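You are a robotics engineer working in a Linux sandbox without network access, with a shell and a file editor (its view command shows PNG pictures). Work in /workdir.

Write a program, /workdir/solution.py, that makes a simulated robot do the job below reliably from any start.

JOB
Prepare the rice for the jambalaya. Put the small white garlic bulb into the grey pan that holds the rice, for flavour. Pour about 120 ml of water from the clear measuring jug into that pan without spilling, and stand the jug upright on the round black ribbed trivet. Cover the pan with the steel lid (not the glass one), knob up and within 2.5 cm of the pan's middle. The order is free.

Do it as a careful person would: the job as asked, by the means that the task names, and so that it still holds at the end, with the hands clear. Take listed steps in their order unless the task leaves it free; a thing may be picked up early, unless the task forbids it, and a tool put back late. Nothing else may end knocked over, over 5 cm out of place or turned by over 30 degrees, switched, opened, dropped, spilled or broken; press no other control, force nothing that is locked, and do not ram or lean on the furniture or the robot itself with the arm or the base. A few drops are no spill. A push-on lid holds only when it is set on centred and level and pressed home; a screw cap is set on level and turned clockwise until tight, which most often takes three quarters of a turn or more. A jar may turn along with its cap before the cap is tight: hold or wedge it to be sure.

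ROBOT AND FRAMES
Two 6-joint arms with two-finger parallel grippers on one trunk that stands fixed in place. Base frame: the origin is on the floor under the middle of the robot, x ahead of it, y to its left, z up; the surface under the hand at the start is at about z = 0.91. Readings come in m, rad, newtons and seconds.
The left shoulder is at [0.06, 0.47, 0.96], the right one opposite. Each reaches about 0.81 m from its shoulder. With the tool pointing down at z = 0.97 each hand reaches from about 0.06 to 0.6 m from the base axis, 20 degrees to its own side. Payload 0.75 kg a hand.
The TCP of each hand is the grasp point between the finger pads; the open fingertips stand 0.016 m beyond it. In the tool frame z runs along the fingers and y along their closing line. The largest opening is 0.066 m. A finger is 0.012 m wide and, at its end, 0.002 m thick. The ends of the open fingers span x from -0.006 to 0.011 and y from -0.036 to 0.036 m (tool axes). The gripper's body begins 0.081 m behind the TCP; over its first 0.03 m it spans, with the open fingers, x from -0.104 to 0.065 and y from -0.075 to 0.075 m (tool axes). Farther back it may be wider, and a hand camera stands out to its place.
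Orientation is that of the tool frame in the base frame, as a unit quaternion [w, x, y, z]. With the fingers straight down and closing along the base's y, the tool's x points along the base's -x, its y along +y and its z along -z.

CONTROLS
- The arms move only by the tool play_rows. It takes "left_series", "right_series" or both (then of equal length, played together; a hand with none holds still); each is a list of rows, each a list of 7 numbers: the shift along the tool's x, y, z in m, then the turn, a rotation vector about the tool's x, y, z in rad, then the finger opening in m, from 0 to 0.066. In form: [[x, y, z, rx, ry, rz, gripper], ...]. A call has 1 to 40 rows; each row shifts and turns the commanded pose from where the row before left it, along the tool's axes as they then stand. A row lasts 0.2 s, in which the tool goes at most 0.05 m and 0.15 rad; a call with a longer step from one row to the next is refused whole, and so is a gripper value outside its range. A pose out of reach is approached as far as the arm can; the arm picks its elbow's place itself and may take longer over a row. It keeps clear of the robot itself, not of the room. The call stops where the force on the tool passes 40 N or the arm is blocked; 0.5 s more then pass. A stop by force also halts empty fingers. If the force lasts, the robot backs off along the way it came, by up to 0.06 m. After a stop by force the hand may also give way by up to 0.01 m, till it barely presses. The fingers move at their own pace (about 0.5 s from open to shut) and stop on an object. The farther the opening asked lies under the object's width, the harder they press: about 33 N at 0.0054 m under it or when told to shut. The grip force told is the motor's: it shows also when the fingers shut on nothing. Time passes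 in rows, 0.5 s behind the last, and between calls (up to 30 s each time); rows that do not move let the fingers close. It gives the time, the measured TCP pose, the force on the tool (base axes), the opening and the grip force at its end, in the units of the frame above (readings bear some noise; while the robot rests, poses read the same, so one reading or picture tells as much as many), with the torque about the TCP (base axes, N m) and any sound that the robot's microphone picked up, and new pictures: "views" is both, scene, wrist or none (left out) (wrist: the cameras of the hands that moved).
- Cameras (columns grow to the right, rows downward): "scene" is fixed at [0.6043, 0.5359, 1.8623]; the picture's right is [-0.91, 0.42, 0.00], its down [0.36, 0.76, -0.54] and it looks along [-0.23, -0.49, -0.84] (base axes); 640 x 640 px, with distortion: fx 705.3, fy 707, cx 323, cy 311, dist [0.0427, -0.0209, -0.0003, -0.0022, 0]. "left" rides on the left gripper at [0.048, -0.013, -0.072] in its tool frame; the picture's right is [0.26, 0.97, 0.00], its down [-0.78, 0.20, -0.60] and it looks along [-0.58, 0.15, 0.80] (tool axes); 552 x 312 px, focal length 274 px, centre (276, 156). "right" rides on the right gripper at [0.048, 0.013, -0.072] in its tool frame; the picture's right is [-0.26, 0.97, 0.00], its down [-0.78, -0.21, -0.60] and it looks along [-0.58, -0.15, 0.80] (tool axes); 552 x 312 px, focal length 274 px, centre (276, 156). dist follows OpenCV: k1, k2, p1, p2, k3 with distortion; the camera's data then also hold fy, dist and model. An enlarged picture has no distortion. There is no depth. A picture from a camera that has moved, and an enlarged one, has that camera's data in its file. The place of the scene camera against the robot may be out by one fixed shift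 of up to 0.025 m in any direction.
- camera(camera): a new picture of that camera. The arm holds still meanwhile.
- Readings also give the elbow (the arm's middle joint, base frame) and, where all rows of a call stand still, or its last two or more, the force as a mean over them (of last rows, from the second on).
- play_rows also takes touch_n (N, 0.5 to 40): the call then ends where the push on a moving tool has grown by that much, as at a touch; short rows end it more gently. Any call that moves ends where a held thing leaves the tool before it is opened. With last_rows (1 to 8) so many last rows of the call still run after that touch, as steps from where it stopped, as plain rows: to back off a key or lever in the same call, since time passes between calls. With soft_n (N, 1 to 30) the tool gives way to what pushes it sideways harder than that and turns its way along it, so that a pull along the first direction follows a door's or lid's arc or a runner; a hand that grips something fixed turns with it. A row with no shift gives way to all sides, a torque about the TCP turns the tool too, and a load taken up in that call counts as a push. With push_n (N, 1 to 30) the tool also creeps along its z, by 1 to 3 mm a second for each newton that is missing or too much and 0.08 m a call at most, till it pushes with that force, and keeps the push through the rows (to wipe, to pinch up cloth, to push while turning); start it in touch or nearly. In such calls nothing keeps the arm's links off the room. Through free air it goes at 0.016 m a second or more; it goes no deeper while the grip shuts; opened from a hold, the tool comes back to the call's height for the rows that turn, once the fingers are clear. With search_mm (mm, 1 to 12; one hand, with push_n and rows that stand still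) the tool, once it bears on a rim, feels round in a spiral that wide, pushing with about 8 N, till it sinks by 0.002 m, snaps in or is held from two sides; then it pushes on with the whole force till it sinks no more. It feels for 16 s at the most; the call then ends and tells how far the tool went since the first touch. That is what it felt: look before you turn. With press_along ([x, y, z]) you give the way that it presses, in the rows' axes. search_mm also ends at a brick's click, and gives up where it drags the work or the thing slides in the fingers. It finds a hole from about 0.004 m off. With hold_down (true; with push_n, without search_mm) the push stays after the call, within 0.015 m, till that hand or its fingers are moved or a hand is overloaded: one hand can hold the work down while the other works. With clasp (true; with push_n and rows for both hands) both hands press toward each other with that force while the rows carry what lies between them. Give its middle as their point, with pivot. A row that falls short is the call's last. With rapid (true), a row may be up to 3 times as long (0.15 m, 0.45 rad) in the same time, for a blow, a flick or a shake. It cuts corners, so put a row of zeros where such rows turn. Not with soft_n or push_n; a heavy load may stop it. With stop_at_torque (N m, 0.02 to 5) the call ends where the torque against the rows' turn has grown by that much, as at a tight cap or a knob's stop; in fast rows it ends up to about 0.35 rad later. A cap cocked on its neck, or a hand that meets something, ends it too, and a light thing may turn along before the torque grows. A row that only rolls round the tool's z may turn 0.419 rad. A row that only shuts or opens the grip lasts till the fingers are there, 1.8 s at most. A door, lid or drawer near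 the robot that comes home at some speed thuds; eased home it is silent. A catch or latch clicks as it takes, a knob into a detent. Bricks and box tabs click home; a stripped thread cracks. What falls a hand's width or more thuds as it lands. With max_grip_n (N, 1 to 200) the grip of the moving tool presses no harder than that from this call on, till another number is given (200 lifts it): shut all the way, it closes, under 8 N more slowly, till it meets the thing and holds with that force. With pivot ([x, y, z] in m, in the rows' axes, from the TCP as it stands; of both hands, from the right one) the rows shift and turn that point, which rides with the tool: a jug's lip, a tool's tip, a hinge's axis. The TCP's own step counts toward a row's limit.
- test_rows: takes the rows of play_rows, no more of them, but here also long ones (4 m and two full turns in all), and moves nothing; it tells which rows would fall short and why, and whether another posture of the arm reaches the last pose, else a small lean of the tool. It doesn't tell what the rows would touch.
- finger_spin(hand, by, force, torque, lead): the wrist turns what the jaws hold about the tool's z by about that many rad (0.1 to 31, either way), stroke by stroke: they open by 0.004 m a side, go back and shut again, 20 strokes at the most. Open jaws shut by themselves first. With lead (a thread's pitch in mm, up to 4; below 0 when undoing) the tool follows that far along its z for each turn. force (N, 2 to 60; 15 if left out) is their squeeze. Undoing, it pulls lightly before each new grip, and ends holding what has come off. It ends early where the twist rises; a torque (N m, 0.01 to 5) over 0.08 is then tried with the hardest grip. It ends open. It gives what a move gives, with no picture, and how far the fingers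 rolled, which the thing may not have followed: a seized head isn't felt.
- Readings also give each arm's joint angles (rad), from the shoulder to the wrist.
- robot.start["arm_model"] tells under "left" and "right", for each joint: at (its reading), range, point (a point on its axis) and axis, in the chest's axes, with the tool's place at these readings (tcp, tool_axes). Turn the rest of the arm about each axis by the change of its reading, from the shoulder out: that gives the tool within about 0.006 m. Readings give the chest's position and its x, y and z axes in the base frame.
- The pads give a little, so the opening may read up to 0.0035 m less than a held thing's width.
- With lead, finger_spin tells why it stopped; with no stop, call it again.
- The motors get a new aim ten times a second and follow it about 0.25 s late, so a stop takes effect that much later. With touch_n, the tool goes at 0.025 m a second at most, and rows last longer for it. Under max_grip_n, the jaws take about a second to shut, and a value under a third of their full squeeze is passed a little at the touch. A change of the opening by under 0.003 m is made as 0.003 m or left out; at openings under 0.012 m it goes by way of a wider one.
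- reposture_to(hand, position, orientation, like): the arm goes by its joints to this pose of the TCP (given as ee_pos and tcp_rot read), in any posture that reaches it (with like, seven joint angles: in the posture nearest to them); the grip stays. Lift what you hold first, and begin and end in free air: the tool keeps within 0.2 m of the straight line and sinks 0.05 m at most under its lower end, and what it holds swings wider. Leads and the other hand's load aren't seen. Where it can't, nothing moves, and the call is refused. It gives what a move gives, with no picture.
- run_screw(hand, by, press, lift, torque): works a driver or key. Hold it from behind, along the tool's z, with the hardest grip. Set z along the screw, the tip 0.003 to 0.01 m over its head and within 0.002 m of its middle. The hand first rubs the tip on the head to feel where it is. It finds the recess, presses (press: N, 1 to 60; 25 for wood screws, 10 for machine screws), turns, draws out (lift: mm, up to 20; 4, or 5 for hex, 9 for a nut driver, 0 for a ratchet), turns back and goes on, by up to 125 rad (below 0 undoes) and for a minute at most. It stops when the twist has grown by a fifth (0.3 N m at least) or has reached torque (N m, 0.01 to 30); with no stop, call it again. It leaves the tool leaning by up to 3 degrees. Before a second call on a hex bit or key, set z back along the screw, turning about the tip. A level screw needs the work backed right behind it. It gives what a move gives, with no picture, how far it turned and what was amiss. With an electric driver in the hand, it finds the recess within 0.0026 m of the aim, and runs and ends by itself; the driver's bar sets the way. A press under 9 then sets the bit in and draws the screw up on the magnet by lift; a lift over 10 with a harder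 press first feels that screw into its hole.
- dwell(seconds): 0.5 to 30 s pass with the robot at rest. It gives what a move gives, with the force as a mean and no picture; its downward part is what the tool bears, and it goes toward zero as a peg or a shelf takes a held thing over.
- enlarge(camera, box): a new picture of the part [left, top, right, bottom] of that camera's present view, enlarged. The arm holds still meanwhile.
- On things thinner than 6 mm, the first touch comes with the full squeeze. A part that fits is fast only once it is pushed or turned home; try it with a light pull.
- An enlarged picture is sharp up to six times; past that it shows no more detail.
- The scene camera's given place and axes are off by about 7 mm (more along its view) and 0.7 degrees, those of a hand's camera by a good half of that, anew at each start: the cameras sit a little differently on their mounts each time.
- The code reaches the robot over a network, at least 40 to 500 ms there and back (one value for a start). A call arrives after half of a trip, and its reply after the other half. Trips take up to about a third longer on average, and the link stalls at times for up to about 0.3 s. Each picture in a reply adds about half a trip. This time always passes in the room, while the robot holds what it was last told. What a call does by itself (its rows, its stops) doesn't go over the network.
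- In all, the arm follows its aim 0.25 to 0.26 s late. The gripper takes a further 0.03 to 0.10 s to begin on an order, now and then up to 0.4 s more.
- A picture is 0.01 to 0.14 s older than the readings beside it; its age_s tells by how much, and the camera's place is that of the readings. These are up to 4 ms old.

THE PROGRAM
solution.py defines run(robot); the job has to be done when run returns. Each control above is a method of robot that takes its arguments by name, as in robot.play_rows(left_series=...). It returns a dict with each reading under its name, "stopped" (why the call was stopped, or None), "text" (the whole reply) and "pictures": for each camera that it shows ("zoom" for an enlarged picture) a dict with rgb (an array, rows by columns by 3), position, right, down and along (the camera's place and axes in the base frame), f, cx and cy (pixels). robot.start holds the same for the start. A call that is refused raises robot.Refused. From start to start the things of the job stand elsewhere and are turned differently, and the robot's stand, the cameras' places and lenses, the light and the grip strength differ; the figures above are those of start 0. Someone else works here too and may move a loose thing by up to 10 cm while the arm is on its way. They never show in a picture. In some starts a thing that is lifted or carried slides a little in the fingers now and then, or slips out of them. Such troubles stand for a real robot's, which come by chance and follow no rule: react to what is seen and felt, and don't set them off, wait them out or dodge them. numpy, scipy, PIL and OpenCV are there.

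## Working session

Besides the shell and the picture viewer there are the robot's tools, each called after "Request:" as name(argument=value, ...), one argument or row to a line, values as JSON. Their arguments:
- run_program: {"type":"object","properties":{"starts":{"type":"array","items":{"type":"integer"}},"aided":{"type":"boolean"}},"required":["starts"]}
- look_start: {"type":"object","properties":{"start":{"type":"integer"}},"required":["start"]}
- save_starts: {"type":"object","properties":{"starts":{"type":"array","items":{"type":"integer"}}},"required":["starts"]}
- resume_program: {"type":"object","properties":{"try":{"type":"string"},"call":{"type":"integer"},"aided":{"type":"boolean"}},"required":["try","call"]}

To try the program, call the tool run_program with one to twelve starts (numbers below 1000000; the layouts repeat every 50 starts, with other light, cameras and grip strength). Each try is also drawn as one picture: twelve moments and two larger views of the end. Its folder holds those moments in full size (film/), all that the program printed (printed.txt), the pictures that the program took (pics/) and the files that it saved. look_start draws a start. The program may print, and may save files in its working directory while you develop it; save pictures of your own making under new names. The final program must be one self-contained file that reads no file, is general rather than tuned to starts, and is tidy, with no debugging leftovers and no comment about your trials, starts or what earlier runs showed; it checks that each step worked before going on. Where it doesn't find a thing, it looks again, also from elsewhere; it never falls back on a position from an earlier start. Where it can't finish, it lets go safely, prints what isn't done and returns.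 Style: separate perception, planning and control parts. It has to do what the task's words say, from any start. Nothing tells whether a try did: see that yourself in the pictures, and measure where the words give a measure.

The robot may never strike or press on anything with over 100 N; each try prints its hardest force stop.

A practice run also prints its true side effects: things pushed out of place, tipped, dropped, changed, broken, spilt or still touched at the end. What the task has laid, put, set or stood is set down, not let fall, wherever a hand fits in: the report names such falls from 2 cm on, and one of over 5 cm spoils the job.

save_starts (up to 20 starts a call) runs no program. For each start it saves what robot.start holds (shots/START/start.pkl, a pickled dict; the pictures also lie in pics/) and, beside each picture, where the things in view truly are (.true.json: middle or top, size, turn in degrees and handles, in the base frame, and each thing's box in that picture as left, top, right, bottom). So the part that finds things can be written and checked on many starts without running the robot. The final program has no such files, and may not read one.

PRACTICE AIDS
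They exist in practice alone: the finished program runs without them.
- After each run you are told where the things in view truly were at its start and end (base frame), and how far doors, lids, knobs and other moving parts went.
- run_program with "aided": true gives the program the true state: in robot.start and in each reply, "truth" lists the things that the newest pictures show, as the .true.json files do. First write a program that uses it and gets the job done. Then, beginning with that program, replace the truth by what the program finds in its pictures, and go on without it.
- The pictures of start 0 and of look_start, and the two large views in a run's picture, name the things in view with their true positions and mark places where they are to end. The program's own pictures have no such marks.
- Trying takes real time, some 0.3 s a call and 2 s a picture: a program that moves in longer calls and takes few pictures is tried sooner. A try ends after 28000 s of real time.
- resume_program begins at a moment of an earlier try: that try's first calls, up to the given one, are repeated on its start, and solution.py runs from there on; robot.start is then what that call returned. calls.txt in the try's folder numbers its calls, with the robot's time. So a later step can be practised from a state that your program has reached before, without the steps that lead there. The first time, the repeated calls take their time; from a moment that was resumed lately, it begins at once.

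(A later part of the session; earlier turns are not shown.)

```bash
cd /workdir && cat src/p6_arm.py
```

```text
# ======================================================================================
# Control: one arm
# ======================================================================================

ROW_TIME, MOST_ROWS, ROW_SHIFT, ROW_TURN = 0.2, 40, 0.048, 0.145
BRISK, STEADY, GENTLE = (0.16, 0.6), (0.1, 0.45), (0.035, 0.2)  # speeds of shift and of turn
# How far the joints trail their commands, turning backward and forward, and how a full jug adds to it.
FRICTION = np.array([[0.0, -0.036, -0.008, -0.003, -0.011, 0.0], [0.0, 0.0, 0.009, 0.005, 0.002, 0.0]])
JUG_SAG = np.array([0.0, -0.015, -0.007, 0.0, 0.0, 0.0])
NUDGE = np.array([0.002, 0.008, 0.004, 0.003, 0.003, 0.003])  # what a joint that sticks is given more
# With the elbow straighter than this, shoulder and elbow must not work against each other,
# or their friction adds up to what reads as a hard push.
STRETCHED, STRETCHED_WITH_JUG, WELL_BENT = 0.95, 1.3, 1.5


def eased(route, speed):
    """One pose for each row along a route, with a soft start and a soft end."""
    places, axes = in_steps(route, speed[0] * ROW_TIME / 4, speed[1] * ROW_TIME / 4)
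    index, last, poses = 0, len(places) - 1, []
    while index < last:
        index += min(4, len(poses) + 1, max((last - index + 1) // 2, 1))
        poses.append(Pose(places[index], axes[index]))
    return poses


def strokes(side, route, stretched, sway):
    """A route cut into strokes in which shoulder and elbow of a stretched arm take turns.

    The hand rises first and sinks afterwards, so it strays upward only, by a sway of the elbow at most.
    """
    done, ahead = [[route[0]]], list(route[1:])
    while ahead:
        a, b = done[-1][-1], ahead[0]
        begin, end = joints_of(side, [a, b])[:, 1:3]
        rise, sink = np.maximum([begin - end, end - begin], 0) @ [2, 1]
        tight = min(begin[1], end[1]) < stretched
        if tight and (min(rise, sink) > sway or a.gap_to(b)[0] > 0.06):
            ahead.insert(0, a.towards(b, 0.5))
        elif tight and min(rise, sink) > 0.004:
            top = with_arm_at(side, a.towards(b, rise / (rise + sink)), *np.minimum(begin, end))
            done[-1].append(top)
            done += [[top, b], [ahead.pop(0)]]
        else:
            done[-1].append(ahead.pop(0))
    return [stroke for stroke in done if len(stroke) > 1]


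class Leads:
    """How far each joint's command has to be ahead of it; every move teaches this anew."""

    def __init__(self):
        self.edges, self.stretched = FRICTION.copy(), STRETCHED

    def bear_jug(self):
        self.edges, self.stretched = self.edges + JUG_SAG, max(self.stretched, STRETCHED_WITH_JUG)

    @staticmethod
    def weights(joints):
        """The shoulder's friction grows with the reach that it bears."""
        return np.array([1, max(wrist_reach(joints[1], joints[2])[0], 0.25) / 0.45, 1, 1, 1, 1])

    def along(self, path, lead):
        """Commands for a path of joint angles, which begins with this lead, and the way each joint turns last.

        Shoulder and elbow of a stretched arm lean the same way, and change sides together in a short halt.
        """
        turning, leaning, slack, commands = np.zeros(6), np.zeros(6), path[0], []
        for before, joints in zip(path, path[1:]):
            beyond = joints - slack - np.clip(joints - slack, -0.0015, 0.0015)
            leaned, slack = leaning, slack + beyond
            turning, leaning = (np.where(beyond == 0, last, np.sign(beyond)) for last in (turning, leaning))
            tight = joints[2] < self.stretched and beyond[1:3].any()
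            if tight:
                leaning[1:3] = np.sign(beyond[1:3] @ [2, 1])
            share = 0.5 + leaning * np.where(leaning == turning, 0.5, 0.37)
            wanted = (self.edges[0] + share * (self.edges[1] - self.edges[0])) * self.weights(joints)
            change = (wanted - lead) * np.abs(leaning)
            if tight and (leaning != leaned)[1:3].any() and np.abs(change[1:3]).max() > 0.01:
                commands += [before + lead + change / 2, before + lead + change]
                lead = lead + change
            else:
                lead = lead + np.clip(change, -0.03, 0.03)
            commands.append(joints + lead)
        return np.array(commands), turning

    def learn(self, path, turning, reached):
        """With the wrist nearly straight, roll and spin do the same, and only their sum tells anything."""
        error = wrapped(path[-1] - reached)
        doubtful = error[3] / (1 + (np.sin(reached[4]) / 0.3) ** 2)
        error = wrapped(error + doubtful * np.array([0, 0, 0, -1, 0, np.cos(reached[4])]))
        stuck = (np.abs(reached - path[0]) < 0.002) & (error * turning > 0.003)
        change = (0.8 * error + stuck * turning * NUDGE) / self.weights(reached)
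        self.edges = np.clip(self.edges + change * [turning < 0, turning > 0], FRICTION - 0.045, FRICTION + 0.03)


class Arm:
    """Moves one hand by poses in the world.

    The motors' reading is off from the true pose by an offset and a twist, which sightings
    correct. The reading in turn trails the command, which the leads make up for.
    """

    def __init__(self, robot, side):
        self.robot, self.side = robot, side
        self.read(robot.start)
        self.command, self.opening, self.leads = self.reading, FULLY_OPEN, Leads()
        self.offset, self.twist = np.zeros(3), np.eye(3)
        self.load, self.grip_width, self.offset_when_empty = None, 0.0, self.offset
        picture = robot.start["pictures"][side]
        self.reported_mount = self.reading.inverse() @ View.reported_camera(picture)
        self.mount = camera_mount(picture, self.reading, self.width)

    def read(self, reply):
        w, x, y, z = reply[f"{self.side}_tcp_rot"]
        self.reading = Pose(np.array(reply[f"{self.side}_ee_pos"]), Rotation.from_quat([x, y, z, w]).as_matrix())
        self.width = reply[f"{self.side}_gripper_width"]
        self.elbow = np.array(reply[f"{self.side}_elbow"])

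    @property
    def tool(self):
        return Pose(self.reading.at + self.offset, self.reading.axes @ self.twist)

    @property
    def held(self):
        return self.tool @ self.load.in_tool

    def correct_to(self, tool):
        self.offset, self.twist = tool.at - self.reading.at, self.reading.axes.T @ tool.axes

    def correct_by_load(self, seen):
        """Correct the arm and the hold by the pose in which the held thing is seen."""
        drop = (self.tool.at - seen(self.load.held_at))[2]
        self.load.held_at = self.load.held_at + UP * max(drop - 0.01, 0.0)
        self.correct_to(Pose(seen(self.load.held_at), self.tool.axes))
        self.load.axes = self.tool.axes.T @ seen.axes

    @property
    def joints(self):
        return joints_of(self.side, [self.reading])[0]

    def blocks(self):
        """Corners of the convex parts of arm and hand; the last four are the fingers'."""
        cube = 0.03 * np.array([[x, y, z] for x in (-1, 1) for y in (-1, 1) for z in (-1, 1)])
        joints = [self.tool.advanced(-HAND_LENGTH).at, self.elbow + self.offset, shoulder_of(self.side) + self.offset]
        return ([np.concatenate([a + cube, b + cube]) for a, b in zip(joints, joints[1:])]
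                + [self.tool(block.reshape(-1, 3)) for block in hand_blocks(self.width)])

    def view(self):
        """A new picture from the hand's camera, without the fingers and what they hold."""
        picture = self.robot.camera(camera=self.side)["pictures"][self.side]
        self.reading = View.reported_camera(picture) @ self.reported_mount.inverse()
        view = View(picture, self.tool @ self.mount)
        for side in (1, -1):
            view.hide(self.tool(np.concatenate([finger_corners(self.width, side, z) for z in (0.016, -0.045, -0.07)])))
        if self.load:
            view.hide(self.held(self.load.shape.hull))
        return view

    def rows_for(self, commands):
        rows = []
        for before, after in zip([self.command] + commands, commands):
            distance, angle = before.gap_to(after)
            count = int(max(distance / ROW_SHIFT, angle / ROW_TURN)) + 1
            for part in range(count):
                begin, end = (before.towards(after, share / count) for share in (part, part + 1))
                step = begin.inverse() @ end
                rows.append(([*step.at.tolist(), *rotvec_of(step.axes).tolist(), self.opening], end))
        return rows

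    def play(self, commands):
        """Send rows through these commanded poses; gives the reason if they were cut short."""
        rows = self.rows_for(commands)
        for first in range(0, len(rows), MOST_ROWS):
            series, ends = zip(*rows[first:first + MOST_ROWS])
            reply = self.robot.play_rows(**{f"{self.side}_series": list(series)})
            self.read(reply)
            short = re.search(r"out of reach.*?row (\d+)", reply["text"])
            reset = reply["stopped"] or "is now the measured" in reply["text"]
            self.command = self.reading if reset else ends[int(short[1]) - 1 if short else -1]
            hitch = reply["stopped"] or ((short or reset) and "out of reach")
            if self.load and self.width < min(0.4 * self.grip_width, self.load.grip.thinnest):
                raise Setback(f"the {self.forget_load().shape.name} slipped out of the fingers")
            if hitch:
                return hitch
        return None

    def follow(self, readings, learn):
        commanded, present, *ahead = joints_of(self.side, [self.command, self.reading] + readings)
        path = [present, *np.clip(ahead, JOINT_LOW + 0.04, JOINT_HIGH - 0.04)]
        commands, turning = self.leads.along(path, commanded - present)
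        hitch = self.play(tool_poses(self.side, commands))
        if learn and not hitch:
            self.leads.learn(path, turning, self.joints)
        return hitch

    def hold_with(self, leads):
        """Stay in place, with leads that set no joint going."""
        self.play(tool_poses(self.side, [self.joints + leads * Leads.weights(self.joints)]) * 2)

    def move(self, route, speed, rest=1, learn=True):
        """Go along a route. A stop that the friction of a stretched arm may have set off is no reason to give up."""
        route = [Pose(pose.at - self.offset, pose.axes @ self.twist.T) for pose in route]
        for _ in range(4):
            route = [self.reading] + route
            parts = strokes(self.side, route, self.leads.stretched, 0.9 * speed[0])
            readings = [pose for stroke in parts for pose in eased(stroke, speed)]
            hitch = self.follow(readings + readings[-1:] * max(rest, 3 - len(readings)), learn)
            if not hitch:
                return
            if self.joints[2] > WELL_BENT:
                break
            self.leads.stretched = max(self.leads.stretched, self.joints[2] + 0.15)
            self.hold_with(self.leads.edges.mean(axis=0))
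            poses = eased(route, speed)
            gaps = [distance + 0.1 * angle for distance, angle in map(self.reading.gap_to, poses)]
            route = poses[int(np.argmin(gaps)) + 2:-1:3] + poses[-1:]
        raise Setback(f"the {self.side} arm did not get through: {hitch}")

    def settle(self, goal, tolerance):
        for _ in range(3):
            distance, angle = self.tool.gap_to(goal)
            if distance < tolerance and angle < 10 * tolerance:
                return
            self.move([goal], GENTLE)

    def go(self, route, speed, tolerance):
        self.move(route, speed)
        self.settle(route[-1], tolerance)
        distance, angle = self.tool.gap_to(route[-1])
        if distance > 0.02 + tolerance or angle > rad(9):
            raise Setback(f"the {self.side} hand did not get where it was sent")

    def lower(self, goal):
        """Let the load down till something bears it, which shows as the hand stays behind; then rest it there."""
        self.move([goal.shifted(UP * 0.018)], (0.045, 0.25), learn=False)
        free = self.tool.at[2] - goal.at[2] - 0.018
        for depth in np.arange(0.004, 0.04, 0.007):
            self.move([goal.shifted(-UP * depth)], (0.02, 0.2), learn=False)
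            if level_distance(self.tool.at, goal.at) > 0.025 or self.tool.gap_to(goal)[1] > rad(9):
                raise Setback(f"the {self.side} hand strayed on its way down")
            if self.tool.at[2] - goal.at[2] + depth - free > 0.005:
                self.hold_with(0.4 * FRICTION.sum(axis=0))
                return
        raise Setback(f"nothing bears the {self.load.shape.name}")

    def set_fingers(self, opening):
        self.opening = opening
        self.play([self.command])

    def grip(self, load):
        self.set_fingers(0.0)
        if self.width < load.grip.thinnest:
            raise Setback(f"the fingers missed the {load.shape.name}")
        self.load, self.grip_width, self.offset_when_empty = load, self.width, self.offset

    def forget_load(self):
        load, self.load, self.offset, self.leads = self.load, None, self.offset_when_empty, Leads()
        self.opening = load.opening
        return load

    def release(self):
        self.forget_load()
        self.play([self.command])
        self.play([self.command] * 2)
```

```bash
cd /workdir && cat src/p5_plan.py
```

```text
# ======================================================================================
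# Planning: kinematics, clearance and the choice of poses
# ======================================================================================

UPPER_ARM, FOREARM, HAND_LENGTH, ELBOW_BEND = 0.3059, 0.3, 0.1997, 0.1965
JOINT_LOW = np.array([-2.96, -1.815, 0.035, -2.96, -1.83, -2.96])
JOINT_HIGH = np.array([2.96, 1.22, 3.1, 2.96, 2.199, 2.96])
FULL_REACH = 0.601  # from shoulder to wrist
EASY_REACH = {"left": 0.582, "right": 0.545}  # the right arm has the jug to bear
TRAVEL_HEIGHT = COUNTER + 0.22  # of an empty hand
CARRY_HEIGHT = COUNTER + PAN_HEIGHT + 0.04  # of the underside of a carried thing
FULLY_OPEN = 0.066
WRIST_GIVE = rad(35)  # under the jug, for each metre of lever
HOVER = 0.04  # the height from which a thing is lowered
PAD = np.array([0.003, 0.0, 0.0])  # the middle between the finger pads, in the tool frame
AWKWARD = 3.0  # a plan that costs more is worth a detour
WATER_WANTED, TRIAL_POUR = 120, 65
LAST_NOD = rad(9)  # the end of the jug's tilt, in which the water runs
SIDE_SIGN = {"left": 1, "right": -1}


def shoulder_of(side):
    return np.array([0.06, 0.47 * SIDE_SIGN[side], 0.96])


def tool_axes(heading, lean):
    """Fingers that close level, swung from straight down toward a heading."""
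    return yawed(heading) @ np.diag([-1.0, 1.0, -1.0]) @ turn([0, -lean, 0])


def gripping(point, heading, lean, beyond=0.0, roll=0.0):
    """The tool pose that has its pads on a point, or some way beyond it."""
    axes = tool_axes(heading, lean) @ yawed(roll)
    return Pose(point - axes @ PAD, axes).advanced(beyond)


def parking_pose(side):
    return Pose(np.array([0.23, 0.58 * SIDE_SIGN[side], COUNTER + 0.27]), tool_axes(0.0, 0.0))


def joint_angles(side, places, axes):
    """Joint angles for many tool poses, with the wrist bent forward, and the wrist's place from the shoulder."""
    wrist = places - axes[:, :, 2] * HAND_LENGTH - shoulder_of(side)
    span = np.clip(np.linalg.norm(wrist, axis=1), 0.05, UPPER_ARM + FOREARM - 1e-6)
    swing = np.arctan2(wrist[:, 1], wrist[:, 0])
    lift = (np.arctan2(np.hypot(wrist[:, 0], wrist[:, 1]), wrist[:, 2]) - ELBOW_BEND
            - np.arccos((UPPER_ARM ** 2 + span ** 2 - FOREARM ** 2) / (2 * UPPER_ARM * span)))
    elbow = np.pi + ELBOW_BEND - np.arccos((UPPER_ARM ** 2 + FOREARM ** 2 - span ** 2) / (2 * UPPER_ARM * FOREARM))
    rest = Rotation.from_euler("ZY", np.column_stack([swing, lift + elbow])).inv().as_matrix() @ axes
    roll, spin = np.arctan2(rest[:, 1, 2], rest[:, 0, 2]), np.arctan2(rest[:, 2, 1], -rest[:, 2, 0])
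    pitch, mirror = np.arccos(np.clip(rest[:, 2, 2], -1, 1)), -SIDE_SIGN[side]
    return np.column_stack([mirror * swing, lift, elbow, mirror * roll, pitch, mirror * spin]), wrist


def joints_of(side, poses):
    return joint_angles(side, np.array([pose.at for pose in poses]), np.array([pose.axes for pose in poses]))[0]


def wrist_reach(lift, elbow):
    """How far the wrist lies out from the shoulder and above it."""
    upper, fore = lift + ELBOW_BEND, lift + elbow
    return UPPER_ARM * np.sin(upper) + FOREARM * np.sin(fore), UPPER_ARM * np.cos(upper) + FOREARM * np.cos(fore)


def with_arm_at(side, pose, lift, elbow):
    """A tool pose shifted so that shoulder and elbow stand at these angles."""
    out, up = wrist_reach(lift, elbow)
    swing = bearing(pose.advanced(-HAND_LENGTH).at - shoulder_of(side))
    return Pose(shoulder_of(side) + out * level_direction(swing) + up * UP, pose.axes).advanced(HAND_LENGTH)


def tool_poses(side, joints):
    """The tool poses for many sets of joint angles, with the elbow kept from straightening out."""
    mirror = -SIDE_SIGN[side]
    swing, lift, elbow, roll, pitch, spin = np.multiply(joints, [mirror, 1, 1, mirror, 1, mirror]).T
    excess = np.maximum(ELBOW_BEND + 0.1 - elbow, 0)
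    lift, elbow = lift - excess / 2, elbow + excess
    out, up = wrist_reach(lift, elbow)
    axes = (Rotation.from_euler("ZY", np.column_stack([swing, lift + elbow]))
            * Rotation.from_euler("ZYZ", np.column_stack([roll, pitch, spin]))).as_matrix()
    wrist = np.column_stack([out * np.cos(swing), out * np.sin(swing), up]) + shoulder_of(side)
    return [Pose(at, each).advanced(HAND_LENGTH) for at, each in zip(wrist, axes)]


def in_steps(route, distance, angle):
    """Places and axes along a route of poses, no farther apart than a distance and an angle."""
    places, axes = [route[0].at[None]], [route[0].axes[None]]
    for a, b in zip(route, route[1:]):
        swing = rotvec_of(b.axes @ a.axes.T)
        count = int(max(np.linalg.norm(b.at - a.at) / distance, np.linalg.norm(swing) / angle)) + 1
        shares = np.arange(1, count + 1)[:, None] / count
        places.append(a.at + shares * (b.at - a.at))
        axes.append(Rotation.from_rotvec(shares * swing).as_matrix() @ a.axes)
    return np.concatenate(places), np.concatenate(axes)


def penalty(value, fine, fatal):
    """Nothing while a value is fine, up to 1 as it nears the fatal one, and infinite beyond."""
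    share = (value - fine) / (fatal - fine)
    return np.inf if share > 1 else max(share, 0.0) ** 2


@lru_cache(maxsize=None)
def hand_points(opening):
    """Points along all edges of the hand's blocks."""
    edges = []
    for front, back in hand_blocks(opening):
        edges += [*zip(front, back), *zip(front, np.roll(front, 1, axis=0)), *zip(back, np.roll(back, 1, axis=0))]
    return np.concatenate([line(a, b, int(np.linalg.norm(b - a) / 0.012) + 2) for a, b in edges])


def clearance(points, obstacles):
    """The least distance from some points to upright cylinders and tubes on the counter."""
    least = np.inf
    for obstacle in obstacles:
        radial = np.hypot(points[..., 0] - obstacle.x, points[..., 1] - obstacle.y)
        beside = np.maximum(radial - obstacle.radius, obstacle.hollow - radial)
        above = points[..., 2] - COUNTER - obstacle.top
        gaps = np.hypot(np.maximum(beside, 0), np.maximum(above, 0)) + np.minimum(np.maximum(beside, above), 0)
        least = min(least, gaps.min())
    return least


@dataclass(frozen=True)
class Grip:
    """A way to hold a thing."""
    shape: Shape
    opening: float  # of the fingers when they are clear of it
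    thinnest: float  # the least width of a hold; the jug's wall is too thin to be felt


AROUND_GARLIC, BY_KNOB = Grip(GARLIC, FULLY_OPEN, 0.03), Grip(LID, FULLY_OPEN, 0.015)
BY_HANDLE, BY_RIM = Grip(JUG, 0.031, 0.003), Grip(JUG, 0.036, -np.inf)


@dataclass
class Load:
    """A thing in the fingers."""
    grip: Grip
    held_at: np.ndarray  # the TCP in the thing's frame
    axes: np.ndarray  # the thing's axes in the tool frame

    @classmethod
    def taken(cls, grip, thing, tool):
        """The jug turns in the grip till its handle lies flat on the pads, and its weight bends the wrist."""
        if grip is BY_HANDLE:
            thing = thing.turned(yawed(wrapped(2 * (bearing(tool.axes[:, 1]) - thing.yaw)) / 2), tool.at)
        if grip.shape is JUG:
            thing = thing.turned(turn(WRIST_GIVE * np.cross(UP, thing.at - tool.advanced(-0.1).at)), tool.at)
        return cls(grip, thing.inverse()(tool.at), tool.axes.T @ thing.axes)

    @property
    def shape(self):
        return self.grip.shape

    @property
    def opening(self):
        return self.grip.opening

    @property
    def in_tool(self):
        return Pose(-self.axes @ self.held_at, self.axes)

    def tool_for(self, thing):
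        return thing @ self.in_tool.inverse()


@dataclass
class Plan:
    cost: float
    route: list  # tool poses; the last is the goal
    grip: Grip = None  # that is to be taken at the goal


def cheapest(plans):
    return min(plans, key=lambda plan: plan.cost)


def pouring_pose(pan, heading, tilt):
    """The jug, tilted about its lip, which comes in over the pan as the jug's belly lifts."""
    degrees = np.degrees(tilt)
    back = np.interp(degrees, [0, 25, 45], [0.125, 0.08, 0.025])
    height = np.interp(degrees, [0, 25, 42, 60], [0.135, 0.125, 0.092, 0.065])
    axes = yawed(heading) @ turn([0, -tilt, 0])
    return Pose(pan.at + back * level_direction(heading) + UP * (PAN_HEIGHT + height) - axes @ JUG_LIP, axes)


def water_kept(tilt):
    """How much water the jug can hold at a tilt."""
    heights = np.linspace(JUG_FLOOR, JUG_HEIGHT, 200)
    radii = 0.0474 + 0.07 * heights
    chord = np.clip((-0.064 + (JUG_HEIGHT - heights) / np.tan(tilt)) / radii, -1, 1)
    areas = radii ** 2 * (np.arcsin(chord) + chord * np.sqrt(1 - chord ** 2) + np.pi / 2)
    return 1e6 * areas.mean() * (JUG_HEIGHT - JUG_FLOOR)


@lru_cache(maxsize=None)
def tilt_keeping(volume):
    tilts = rad(np.arange(85.0, 15.0, -0.5))
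    return np.interp(volume, [water_kept(tilt) for tilt in tilts], tilts)


class Dosing:
    """Chooses the tilt for each round of pouring from what the rounds before it have given."""

    def __init__(self, volume):
        self.at_first = self.volume = volume
        self.last_tilt, self.tilt_error, self.rounds = None, None, 0

    @property
    def missing(self):
        return WATER_WANTED - (self.at_first - self.volume)

    @property
    def enough(self):
        """A few millilitres may be missing, and a few more after many rounds."""
        return self.missing < 6 + self.rounds / 2

    def note(self, volume):
        self.rounds += bool(self.last_tilt)
        if self.last_tilt and self.volume - volume > 12:
            self.tilt_error = tilt_keeping(volume) - self.last_tilt
        elif self.last_tilt and self.tilt_error is not None:
            self.tilt_error = min(self.tilt_error, tilt_keeping(volume) - self.last_tilt)
        self.volume = volume

    def next_tilt(self):
        if self.tilt_error is not None:
            return tilt_keeping(self.volume - self.missing) - self.tilt_error
        if self.last_tilt:
            return self.last_tilt + rad(2.5)
        return tilt_keeping(self.volume - min(self.missing, TRIAL_POUR)) - rad(1)


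class Planner:
    """Chooses routes for one arm among the things as they now stand."""

    def __init__(self, side, offset, twist, world, eye):
        self.side, self.offset, self.twist, self.world, self.eye = side, offset, twist, world, eye
        self.shoulder, self.easy_reach = shoulder_of(side) + offset, EASY_REACH[side]

    def strain(self, places, axes):
        joints, wrist = joint_angles(self.side, places - self.offset, axes @ self.twist.T)
        jumps = np.abs(np.diff(joints, axis=0, prepend=joints[:1]))
        span = np.linalg.norm(wrist, axis=1).max()
        stretch = penalty(span, self.easy_reach, FULL_REACH) * 100 * (FULL_REACH - self.easy_reach)
        return (stretch + 0.3 * penalty(span, 0.5, FULL_REACH)
                + penalty(np.hypot(wrist[:, 0], wrist[:, 1]).min(), 0.18, 0.11)
                + penalty(np.minimum(joints - JOINT_LOW, JOINT_HIGH - joints).min(), 0.3, 0.05)
                + 2 * penalty(joints[:, 4].min(), 0.5, 0.15) + penalty(jumps.max(), 0.5, 1.0) + 0.015 * jumps.sum())

    def cost(self, route, opening, load=None, besides=None, room=0.035):
        """How awkward a route is for the arm, and how close it takes hand and load to other things."""
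        places, axes = in_steps(route, 0.025, 0.12)
        cost = self.strain(places, axes)
        if cost == np.inf:
            return cost
        points = hand_points(opening)
        if load:
            points = np.concatenate([points, load.in_tool(load.shape.hull)])
        points = (points @ axes.transpose(0, 2, 1) + places[:, None]).astype(np.float32)
        obstacles = self.world.obstacles(besides=load.shape if load else besides)
        lowest = points[:, :len(hand_points(opening)), 2].min() - COUNTER
        return cost + 2 * penalty(clearance(points, obstacles), room, 0.002) + penalty(lowest, 0.008, 0.0)

    def heading_to(self, place):
        return bearing(place - self.shoulder)

    def wrist_of(self, pose):
        return pose(-HAND_LENGTH * self.twist[2])

    def overreach(self, pose):
        """How much too far out the wrist lies for an easy reach."""
        wrist = self.wrist_of(pose) - self.shoulder
        return max(np.hypot(wrist[0], wrist[1]) - np.sqrt(max(self.easy_reach ** 2 - wrist[2] ** 2, 0.04)), 0.0)

    def raised(self, pose, rise):
        """A pose lifted, and drawn toward the shoulder as far as an easy reach needs."""
        pose = pose.shifted(UP * max(rise, 0.0))
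        return pose.shifted(-self.overreach(pose) * level_direction(self.heading_to(self.wrist_of(pose))))

    def between(self, a, b):
        """Poses on the way from one to another that keep within an easy reach."""
        return [self.raised(a.towards(b, share), 0.0) for share in (0.25, 0.5, 0.75)]

    def leaning_for_reach(self, point, heading, roll, stretch):
        """The most upright tool pose at a point that the arm reaches with at most this much overreach."""
        poses = (gripping(point, heading, lean, roll=roll) for lean in rad(np.arange(0, 80, 1.5)))
        return next((pose for pose in poses if self.overreach(pose) <= stretch), gripping(point, heading, rad(80)))

    def viewpoint(self, point, mount):
        """A pose from which the hand's camera looks down at a point."""
        axes = tool_axes(self.heading_to(point), rad(6))
        pose = Pose(point - axes @ (mount.at + 0.29 * mount.axes[:, 2]), axes)
        return self.raised(pose, TRAVEL_HEIGHT - pose.at[2])

    def travel(self, start, goal):
        """A route for the empty hand, over everything; it may turn the hand first or last."""
        up, over = (self.raised(pose, TRAVEL_HEIGHT - pose.at[2]) for pose in (start, goal))
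        halfway = (up.at + over.at) / 2
        vias = [self.between(up, over)] + [[self.raised(Pose(halfway, tool_axes(self.heading_to(halfway) + rad(swing), rad(35))), 0)]
                       for swing in (-60, 0, 60)]
        routes = [[start, up, *via, over, goal] for via in vias]
        return cheapest(Plan(self.cost(route[1:], FULLY_OPEN, room=0.02), route) for route in routes)

    def lift(self, tool, load):
        rise = CARRY_HEIGHT - (tool @ load.in_tool)(load.shape.hull)[:, 2].min()
        return [tool, tool.shifted(UP * np.clip(rise, 0, 0.015)), self.raised(tool, rise)]

    def carry(self, start, goal, load):
        """A route with a load, which first goes up over the other things.

        A hand that is nearly level may dip on the way, so that the wrist never straightens out.
        """
        *rising, up = self.lift(start, load)
        over = self.lift(goal, load)[-1]
        vias = self.between(up, over)
        routes = [[up, *vias, over, goal], [up, goal]]
        if load.grip is BY_HANDLE:
            dip = Pose(np.zeros(3), turn([0, rad(16), 0]))
            routes.append([up, *(self.raised(via @ dip, 0.01) for via in vias), over, goal])
        return cheapest(Plan(self.cost(route, load.opening, load), rising + route) for route in routes)

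    def grasp_cost(self, grip, thing, approach):
        """The cost of the way in and of the lift, with the load that it gives."""
        load = Load.taken(grip, thing, approach[-1])
        cost = self.cost(approach, grip.opening, besides=grip.shape)
        return cost + self.cost(self.lift(approach[-1], load), grip.opening, load), load

    def best_grasp(self, start, grip, approaches, afterwards):
        """Of several (cost, approach) pairs, the one that best suits the way there and what follows."""
        rated = []
        for bias, approach in approaches:
            cost, load = self.grasp_cost(grip, self.world[grip.shape], approach)
            rated.append((bias + cost, approach, load))
        best = Plan(np.inf, [])
        for cost, approach, load in sorted(rated, key=lambda each: each[0]):
            if cost >= best.cost:
                break
            way = self.travel(start, approach[0])
            if cost + way.cost < best.cost:
                later = afterwards(self.lift(approach[-1], load)[-1], load)
                best = cheapest([best, Plan(cost + way.cost + later, way.route[:-1] + approach, grip)])
        return best

    def approaches_from_above(self, point, leans, beyond):
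        for lean in rad(leans):
            for swing in rad([0, -20, 20, -40, 40, -65, 65]):
                grasp = gripping(point, self.heading_to(point) + swing, lean, beyond(lean))
                yield 0.3 * lean + 0.1 * abs(swing), [grasp.advanced(-0.11), grasp.advanced(-0.04), grasp]

    @staticmethod
    def approaches_to_handle(jug, swings=(6, 11, 16), leans=(57, 63, 69, 76, 83)):
        """The fingers swoop in from the side, to close on the flat faces of the handle."""
        point = jug(handle_middle(0.096))
        for side, swing, lean in product((1, -1), rad(swings), rad(leans)):
            heading = jug.yaw + side * (np.pi / 2 + swing)
            grasp = gripping(point, heading, lean, 0.006)
            yield (abs(lean - rad(67)) + 3 * abs(swing - rad(11)),
                   [gripping(point, heading, lean - rad(28), -0.125), grasp.advanced(-0.045), grasp])

    @staticmethod
    def approaches_to_rim(jug):
        """The fingers come down astride the jug's wall, clear of spout and handle."""
        for angle, side, lean in product(rad([55, 90, 125, -55, -90, -125]), (1, -1), rad([4, 25, 45])):
            outward = level_direction(jug.yaw + angle)
            point = jug.at + 0.058 * outward + UP * (JUG_HEIGHT - 0.018)
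            grasp = gripping(point, bearing(outward) + side * np.pi / 2, lean)
            grasp = grasp.turned(turn(0.067 * np.cross(UP, outward)), point)
            yield lean, [grasp.shifted(UP * 0.075), grasp.shifted(UP * 0.045), grasp]

    def garlic_grasp(self, start):
        waist = self.world[GARLIC](UP * GARLIC_WAIST)
        approaches = self.approaches_from_above(waist, [10, 25, 40, 55], lambda lean: -0.007)
        return self.best_grasp(start, AROUND_GARLIC, approaches, lambda tool, load: 0.0)

    def lid_grasp(self, start):
        """The fingers take the knob as deep as the lid's dome lets them."""
        knob, leans = self.world[LID](UP * KNOB_UNDERSIDE), [15, 25, 35, 43, 50, 56, 62, 68]
        approaches = self.approaches_from_above(knob, leans, lambda lean: 0.007 * np.sin(lean) ** 2)
        return self.best_grasp(start, BY_KNOB, approaches,
                               lambda tool, load: self.set_down(tool, load, self.world.lid_seat).cost)

    def cost_of_watering(self, tool, load):
        pour = self.pour(tool, load)
        return pour.cost + self.set_down(pour.route[-1], load, self.world.jug_seat).cost

    def jug_grasp(self, start):
        """By the handle; or, if that is hard to get at, first by the rim, to stand the jug in a handier way."""
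        jug = self.world[JUG]
        plan = self.best_grasp(start, BY_HANDLE, self.approaches_to_handle(jug), self.cost_of_watering)
        if plan.cost < AWKWARD:
            return plan
        stands = self.handy_stands(jug.at)
        by_rim = self.best_grasp(start, BY_RIM, self.approaches_to_rim(jug),
                                 lambda tool, load: 1.5 + self.restand(tool, load, stands).cost)
        return cheapest([plan, by_rim])

    def handy_stands(self, place):
        """Ways for the jug to stand, no nearer to the counter's edge than a place, and the cost of going on from them."""
        shifts = [np.zeros(3)] + [0.06 * level_direction(angle) for angle in rad([-90, -45, 0, 45, 90])]
        jugs = [Pose(place + shift, yawed(heading)) for shift, heading in product(shifts, rad(np.arange(0, 360, 20)))]
        jugs = [jug for jug in jugs if clearance(jug(JUG.hull), self.world.obstacles(besides=JUG)) > 0.03]
        stands = []
        for lean in (63, 83):
            rated = [(*self.grasp_cost(BY_HANDLE, jug, approach), jug, approach[-1])
                     for jug in jugs for _, approach in self.approaches_to_handle(jug, [11], [lean])]
            rated = [(cost + 3 * level_distance(jug.at, place), load, jug, tool)
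                     for cost, load, jug, tool in rated if cost < np.inf]
            stands += [(cost + self.cost_of_watering(self.lift(tool, load)[-1], load), jug)
                       for cost, load, jug, tool in sorted(rated, key=lambda each: each[0])[:10]]
        return stands

    def restand(self, start, load, stands):
        """The route that turns the jug, just above the counter, to the handiest of some stands."""
        held, plans = start @ load.in_tool, [Plan(np.inf, [start])]
        for cost, stand in stands:
            hover = stand.shifted(UP * HOVER)
            route = [start] + [load.tool_for(held.towards(hover, share)) for share in np.linspace(0.2, 1, 5)]
            plans.append(Plan(cost + self.cost(route, load.opening, load) + self.cost_of_leaving(route[-1], load), route))
        return cheapest(plans)

    def deepest_in_pan(self, spot, heading, roll):
        """The lowest pose over a spot in the pan at which the hand, even if a little off, misses the rim."""
        play = np.array([[-0.004], [0.0], [0.004]]) * level_direction(heading)
        obstacles = self.world.obstacles(besides=GARLIC)
        for height in np.arange(PAN_FLOOR + GARLIC_WAIST + 0.007, PAN_HEIGHT + 0.02, 0.003):
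            pose = self.leaning_for_reach(spot + UP * height, heading, roll, 0.016)
            if clearance(pose(hand_points(FULLY_OPEN)) + play[:, None], obstacles) > 0:
                break
        return pose

    def into_pan(self, start, load):
        """The route over the pan, and down to the lowest place that the hand can take the garlic to.

        Where the hand has to lean far, it goes deeper when it is rolled over by half a turn.
        """
        pan, up, plans = self.world[PAN], self.lift(start, load), []
        for roll, swing in rad([(0, 0), (0, 25), (0, -25), (180, 9), (180, -9), (180, 18), (180, -18)]):
            heading = self.heading_to(pan.at) + swing
            for aside in np.arange(-0.016, 0.025, 0.008):
                spot = pan.at + aside * level_direction(heading)
                bottom = self.deepest_in_pan(spot, heading, roll)
                entry = self.leaning_for_reach(spot + UP * (PAN_HEIGHT + 0.07), heading, roll, 0.005)
                route = [*up, *self.between(up[-1], entry), entry, bottom]
                cost = self.cost(route[2:-1], FULLY_OPEN, load) + 100 * (bottom.at[2] - COUNTER)
                plans.append(Plan(cost + 5 * abs(aside) + 0.25 * start.gap_to(entry)[1], route))
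        return cheapest(plans)

    def peek_at_pan(self, entry, mount):
        """A pose near the entry from which the hand's camera sees the rim all round the garlic."""
        sight = entry.axes @ mount.axes[:, 2]
        return self.raised(Pose(self.world[PAN](UP * PAN_HEIGHT) + sight * 0.06 / min(sight[2], -0.5), entry.axes), 0)

    def hidden_share(self, tool, thing, shape):
        """How much of a held thing the hand hides from the scene camera."""
        rays = thing(shape.hull) - self.eye
        hand = tool(hand_points(BY_HANDLE.opening)) - self.eye
        along = rays @ hand.T / np.linalg.norm(rays, axis=1)[:, None]
        aside = (hand ** 2).sum(axis=1) - along ** 2
        return ((aside < 0.018 ** 2) & (along < np.linalg.norm(rays, axis=1)[:, None])).any(axis=1).mean()

    def nodded(self, tool, load, heading, tilt):
        """The tool pose that gives the jug a tilt while the wrist stays where it is."""
        pose = load.tool_for(pouring_pose(self.world[PAN], heading, tilt))
        return pose.shifted(self.wrist_of(tool) - self.wrist_of(pose))

    def tipping(self, load, heading, tilt):
        """Tool poses from the upright jug to where a last nod of the wrist alone brings it to a tilt."""
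        poses = []
        for share in np.linspace(0, 1, 5):
            ahead = load.tool_for(pouring_pose(self.world[PAN], heading, share * tilt - share * LAST_NOD / 3))
            poses.append(self.nodded(ahead, load, heading, share * (tilt - LAST_NOD)))
        return poses

    def pour(self, start, load):
        """The route to the place beside the pan from which the jug is best tipped."""
        plans, tilt = [], tilt_keeping((self.world.water or 300) - WATER_WANTED) + rad(3)
        for heading in rad(np.arange(0, 360, 12)):
            sweep = self.tipping(load, heading, tilt)
            cost = self.cost(sweep + [self.nodded(sweep[-1], load, heading, tilt)], load.opening, load, room=0.012)
            if cost < np.inf:
                way, jug = self.carry(start, sweep[0], load), sweep[0] @ load.in_tool
                plans.append(Plan(cost + way.cost + self.hidden_share(sweep[0], jug, JUG), way.route))
        return cheapest(plans + [Plan(np.inf, [start])])

    def cost_of_leaving(self, hover, load):
        """The cost of lowering a load from a hovering pose and drawing the hand back."""
        down = hover.shifted(-UP * HOVER)
        return self.cost([hover, down, down.advanced(-0.07)], load.opening, besides=load.shape, room=0.025)

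    def set_down(self, start, load, seat):
        """The route to a pose just over a seat, with the thing turned so that the hand can leave."""
        plans = [Plan(np.inf, [start])]
        for heading in rad(np.arange(0, 360, 12)):
            hover = load.tool_for(Pose(seat + UP * HOVER, yawed(heading)))
            cost = self.cost_of_leaving(hover, load)
            if cost < np.inf:
                way = self.carry(start, hover, load)
                plans.append(Plan(cost + way.cost, way.route))
        return cheapest(plans)
```

```bash
cd /workdir && grep -nE "water|tip|sight_held|PRINT" runs/020_start119/log.txt | cut -c1-200; grep -n "" runs/020_start119/log.txt | sed -n '/plan the place for the steel lid/,+14p' | cut -c1-220
```

```text
5:[10 6s] water 323.8 keeps at 59.43
39:[64 182s] water 323.8 keeps at 59.43
53:[78 210s] sight_held jug sup 0.69/0.62/1.00 shift [1, -11, -25] turn [-6.7 -2.9  8.2] tilt 12.8 true [-6, -7, 20] t12 y1
57:[81 219s] sight_held jug sup 0.84/0.71/1.00 shift [6, 2, 1] turn [ 3.8 -0.1 -2.3] tilt 2.7 true [-9, 12, 7] t3 y1
59:[84 227s] sight_held jug sup 0.82/0.71/1.00 shift [-1, 0, 1] turn [ 0.1  0.2 -0.8] tilt 0.6 true [-9, 9, 2] t1 y-1
60:[85 227s] sight_held jug sup 0.82/0.71/1.00 shift [0, 0, 2] turn [ 0.1 -0.2  0. ] tilt 0.4 true [-10, 8, 3] t1 y-1
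61:[85 227s] water 321.4 keeps at 59.54
64:[91 254s] tip aimed 61.63 reached 61.29
65:[92 254s] sight_held jug sup 0.83/0.70/1.00 shift [4, 2, 4] turn [ 2.6 -0.6 -2. ] tilt 1.4 true [-8, 10, 5] t2 y-0
66:[92 254s] water 321.4 keeps at 59.54
69:[98 280s] tip aimed 63.79 reached 63.96
70:[99 280s] sight_held jug sup 0.83/0.70/1.00 shift [0, 0, 1] turn [ 0.4 -0.2 -0.5] tilt 1.2 true [-8, 7, 2] t1 y-1
71:[99 280s] water 259.7 keeps at 62.47
74:[105 311s] tip aimed 66.97 reached 66.57
75:[106 311s] sight_held jug sup 0.84/0.72/1.00 shift [1, 1, 1] turn [ 1.9 -4.5  2.8] tilt 5.3 true [-2, 10, 9] t5 y-1
76:[106 311s] water 227.8 keeps at 64.08
79:[114 352s] tip aimed 67.96 reached 68.01
80:[115 352s] sight_held jug sup 0.84/0.70/0.97 shift [0, -1, -1] turn [ 0.2 -0.2 -0.4] tilt 1.2 true [-8, 7, 3] t1 y-1
81:[115 352s] water 177.7 keeps at 66.80
85:[118 358s] sight_held jug sup 0.78/0.65/0.94 shift [0, -7, -3] turn [ 0.  -0.1  0.9] tilt 0.2 true [-6, 7, 3] t1 y-0
92:[130 383s] water 180.7 keeps at 66.62
93:[130 383s] PRINT Water poured into the pan: 141 ml
110:[150 445s] sight_held steel lid sup 0.94/0.91/0.47 shift [-3, 5, 6] turn [-1.4 -0.7  0. ] tilt 1.3 true [-7, 14, 8] t1
112:[154 457s] PRINT Trying again, because the left hand did not get where it was sent.
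116:[158 464s] sight_held steel lid sup 0.93/0.89/0.49 shift [0, 0, 0] turn [-0.  -0.1 -0. ] tilt 0.1 true [-7, 15, 7] t1
122:[168 485s] PRINT Done.
108:[146 427s] plan the place for the steel lid 0.36 [0.4592 0.0024 1.0914] heading -52 lean 43
109:[149 445s] settle left left [1, 0, 1] 0.4deg q2 [-57, -4] offset [-3, 10, 1] twist [-0.3  0.4  1.5]
110:[150 445s] sight_held steel lid sup 0.94/0.91/0.47 shift [-3, 5, 6] turn [-1.4 -0.7  0. ] tilt 1.3 true [-7, 14, 8] t1
111:[154 457s] settle left left [-3, 2, -26] 3.3deg q2 [-51, -5] offset [-5, 15, 7] twist [-0.3  0.4  1.5]
112:[154 457s] PRINT Trying again, because the left hand did not get where it was sent.
113:[155 457s] confirm pan sup 0.90/0.83/0.46 shift [0, 1, 3] turn [-0.1  0.  -0. ] tilt 0.1 true [-8, 12, 3] t0
114:[155 457s] plan the place for the steel lid 0.31 [0.4593 0.0019 1.0914] heading -52 lean 42
115:[157 464s] settle left left [1, 0, 0] 0.2deg q2 [-51, -3] offset [-5, 15, 7] twist [-0.3  0.4  1.5]
116:[158 464s] sight_held steel lid sup 0.93/0.89/0.49 shift [0, 0, 0] turn [-0.  -0.1 -0. ] tilt 0.1 true [-7, 15, 7] t1
117:[159 464s] drift pan sup 0.89/0.85/0.42 shift [0, 2, 4] turn [-0.1 -0.   0. ] tilt 0.1 true [-8, 12, 4] t0
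118:[162 473s] lower left [-3, -1, -13] truth [0.465, -0.008, 1.04]
119:[163 473s] drift pan sup 0.87/0.85/0.26 shift [1, 0, 2] turn [-0.1  0.1  0. ] tilt 0.2 true [-7, 11, 2] t0
120:[165 476s] release width 0.0661 tool [ 0.466  -0.0017  1.059 ]
121:[168 485s] confirm steel lid sup 0.88/0.82/1.00 shift [3, -1, 13] turn [-2.9 -0.7 -0. ] tilt 3.0 true [-8, 13, 11] t3
122:[168 485s] PRINT Done.
```

```bash
cd /workdir && for r in runs/019_* runs/020_*; do echo "$(basename $r): $(grep -E "\] (water|tip )" $r/log.txt | sed -E 's/\[[0-9]+ [0-9]+s\] //; s/water ([0-9.]+) keeps at ([0-9.]+)/\1(\2)/; s/tip aimed ([0-9.]+) reached ([0-9.]+)/->\2/' | tr '\n' ' ' | sed -E 's/^.* ([0-9.]+\([0-9.]+\) ->)/\1/;t' | cut -c1-200)" >/dev/null; echo "$(basename $r): $(grep -E "\] (water|tip )" $r/log.txt | sed -E 's/\[[0-9]+ [0-9]+s\] //; s/water ([0-9]+)\.[0-9] keeps at ([0-9.]+)/\1/; s/tip aimed ([0-9.]+) reached ([0-9]+\.[0-9])[0-9]/->\2/' | tr '\n' ' ')"; done
```

```text
019_start0: 401 400 401 401 ->57.6 395 ->60.3 374 ->64.8 323 ->66.6 273 277 
019_start1: 324 324 329 ->61.0 286 ->65.1 213 213 
019_start18: 337 337 338 ->60.6 302 ->64.8 243 ->65.9 213 
019_start26: 286 287 286 ->62.9 266 ->68.0 186 ->69.5 165 167 
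019_start27: 327 327 328 326 ->61.2 285 ->63.6 227 ->64.4 213 213 
019_start48: 357 357 357 357 ->59.7 316 ->63.2 246 248 
019_start5: 304 302 299 ->62.5 274 ->67.5 196 ->68.5 176 178 
019_start8: 384 384 383 ->58.3 360 ->63.0 268 268 
020_start102: 301 301 300 ->62.8 254 ->66.8 191 ->67.0 177 176 
020_start103: 287 
020_start104: 398 392 395 ->58.0 381 ->62.7 303 ->64.0 270 269 
020_start106: 307 307 308 ->61.5 272 ->65.7 196 ->65.8 187 190 
020_start109: 341 341 337 ->60.7 289 ->63.8 228 ->63.8 218 219 
020_start112: 380 380 381 ->58.6 342 ->62.0 273 ->62.9 253 254 
020_start113: 312 312 313 ->61.9 273 ->66.2 199 197 
020_start114: 359 360 361 ->59.4 357 ->61.7 269 ->62.6 241 244 
020_start115: 355 356 356 ->59.7 324 ->63.8 248 ->64.1 230 232 
020_start116: 299 297 300 ->62.1 271 ->66.7 195 ->67.7 179 178 
020_start117: 300 300 297 ->62.5 271 ->67.4 190 ->67.9 176 175 
020_start119: 323 323 321 ->61.2 321 ->63.9 259 ->66.5 227 ->68.0 177 180 
```

```bash
cd /workdir && cat dev/fj.py; python3 dev/fj.py 020_start119 left 147 157 | cut -c1-200
```

```text
# fj.py run side from to : forces with joints
exec(open('/workdir/dev/lib.py').read())
C=calls(sys.argv[1]); sd=sys.argv[2]
for n,name,kw,r,t in C[1]:
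    if int(sys.argv[3])<=n<=int(sys.argv[4]) and sd+'_series' in kw:
        T=tool_of(r,sd); q,w=joint_angles(sd,T.at[None],T.axes[None])
        print(n,f"{r['time_s']:.0f}",len(kw[sd+'_series']),np.round(T.at,3),'q',np.round(r[sd+'_joint angles'],2),'span %.3f'%np.linalg.norm(w),'F',r[sd+'_force'],'T',r[sd+'_ft_torque'],(r['stopped'] or '')[:18])
147 437 40 [0.636 0.244 1.108] q [0.37 0.47 0.   0.91 0.02 1.02 0.  ] span 0.568 F [7.5, -1.3, 4.3] T [-0.02, 0.09, -0.04] 
148 444 29 [ 0.46  -0.004  1.086] q [ 0.86  0.45  0.    1.03  0.04  0.9  -0.04] span 0.554 F [-15.5, 19.7, -11.0] T [-0.39, -0.24, 0.0] 
149 445 4 [ 0.461 -0.008  1.089] q [ 0.86  0.46  0.    1.    0.04  0.92 -0.04] span 0.557 F [-16.1, 19.2, -10.3] T [-0.28, -0.37, -0.01] 
151 449 13 [ 0.465 -0.012  1.077] q [ 0.86  0.51  0.    0.96  0.03  0.95 -0.03] span 0.563 F [0.9, -2.1, 4.8] T [0.44, 0.25, 0.0] 
152 452 10 [ 0.462 -0.011  1.075] q [ 0.87  0.51  0.    0.96  0.04  0.96 -0.03] span 0.563 F [2.0, -1.8, 6.2] T [0.4, 0.31, -0.05] 
153 455 10 [ 0.464 -0.012  1.075] q [ 0.86  0.52  0.    0.94  0.04  0.96 -0.04] span 0.564 F [-4.6, 4.1, 0.9] T [0.3, 0.11, 0.03] 
154 457 7 [ 0.468 -0.015  1.111] q [ 0.86  0.5   0.    0.88  0.04  0.96 -0.04] span 0.571 F [1.7, -1.2, -10.1] T [-0.4, -0.19, -0.01] 
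156 461 8 [ 0.462 -0.011  1.074] q [ 0.87  0.51  0.    0.96  0.03  0.96 -0.03] span 0.563 F [2.2, -1.8, 3.6] T [-0.16, -0.02, -0.04] 
157 464 11 [ 0.464 -0.014  1.085] q [ 0.87  0.51  0.    0.93  0.03  0.96 -0.03] span 0.566 F [2.1, -2.0, 6.0] T [0.41, 0.25, 0.02] 
```

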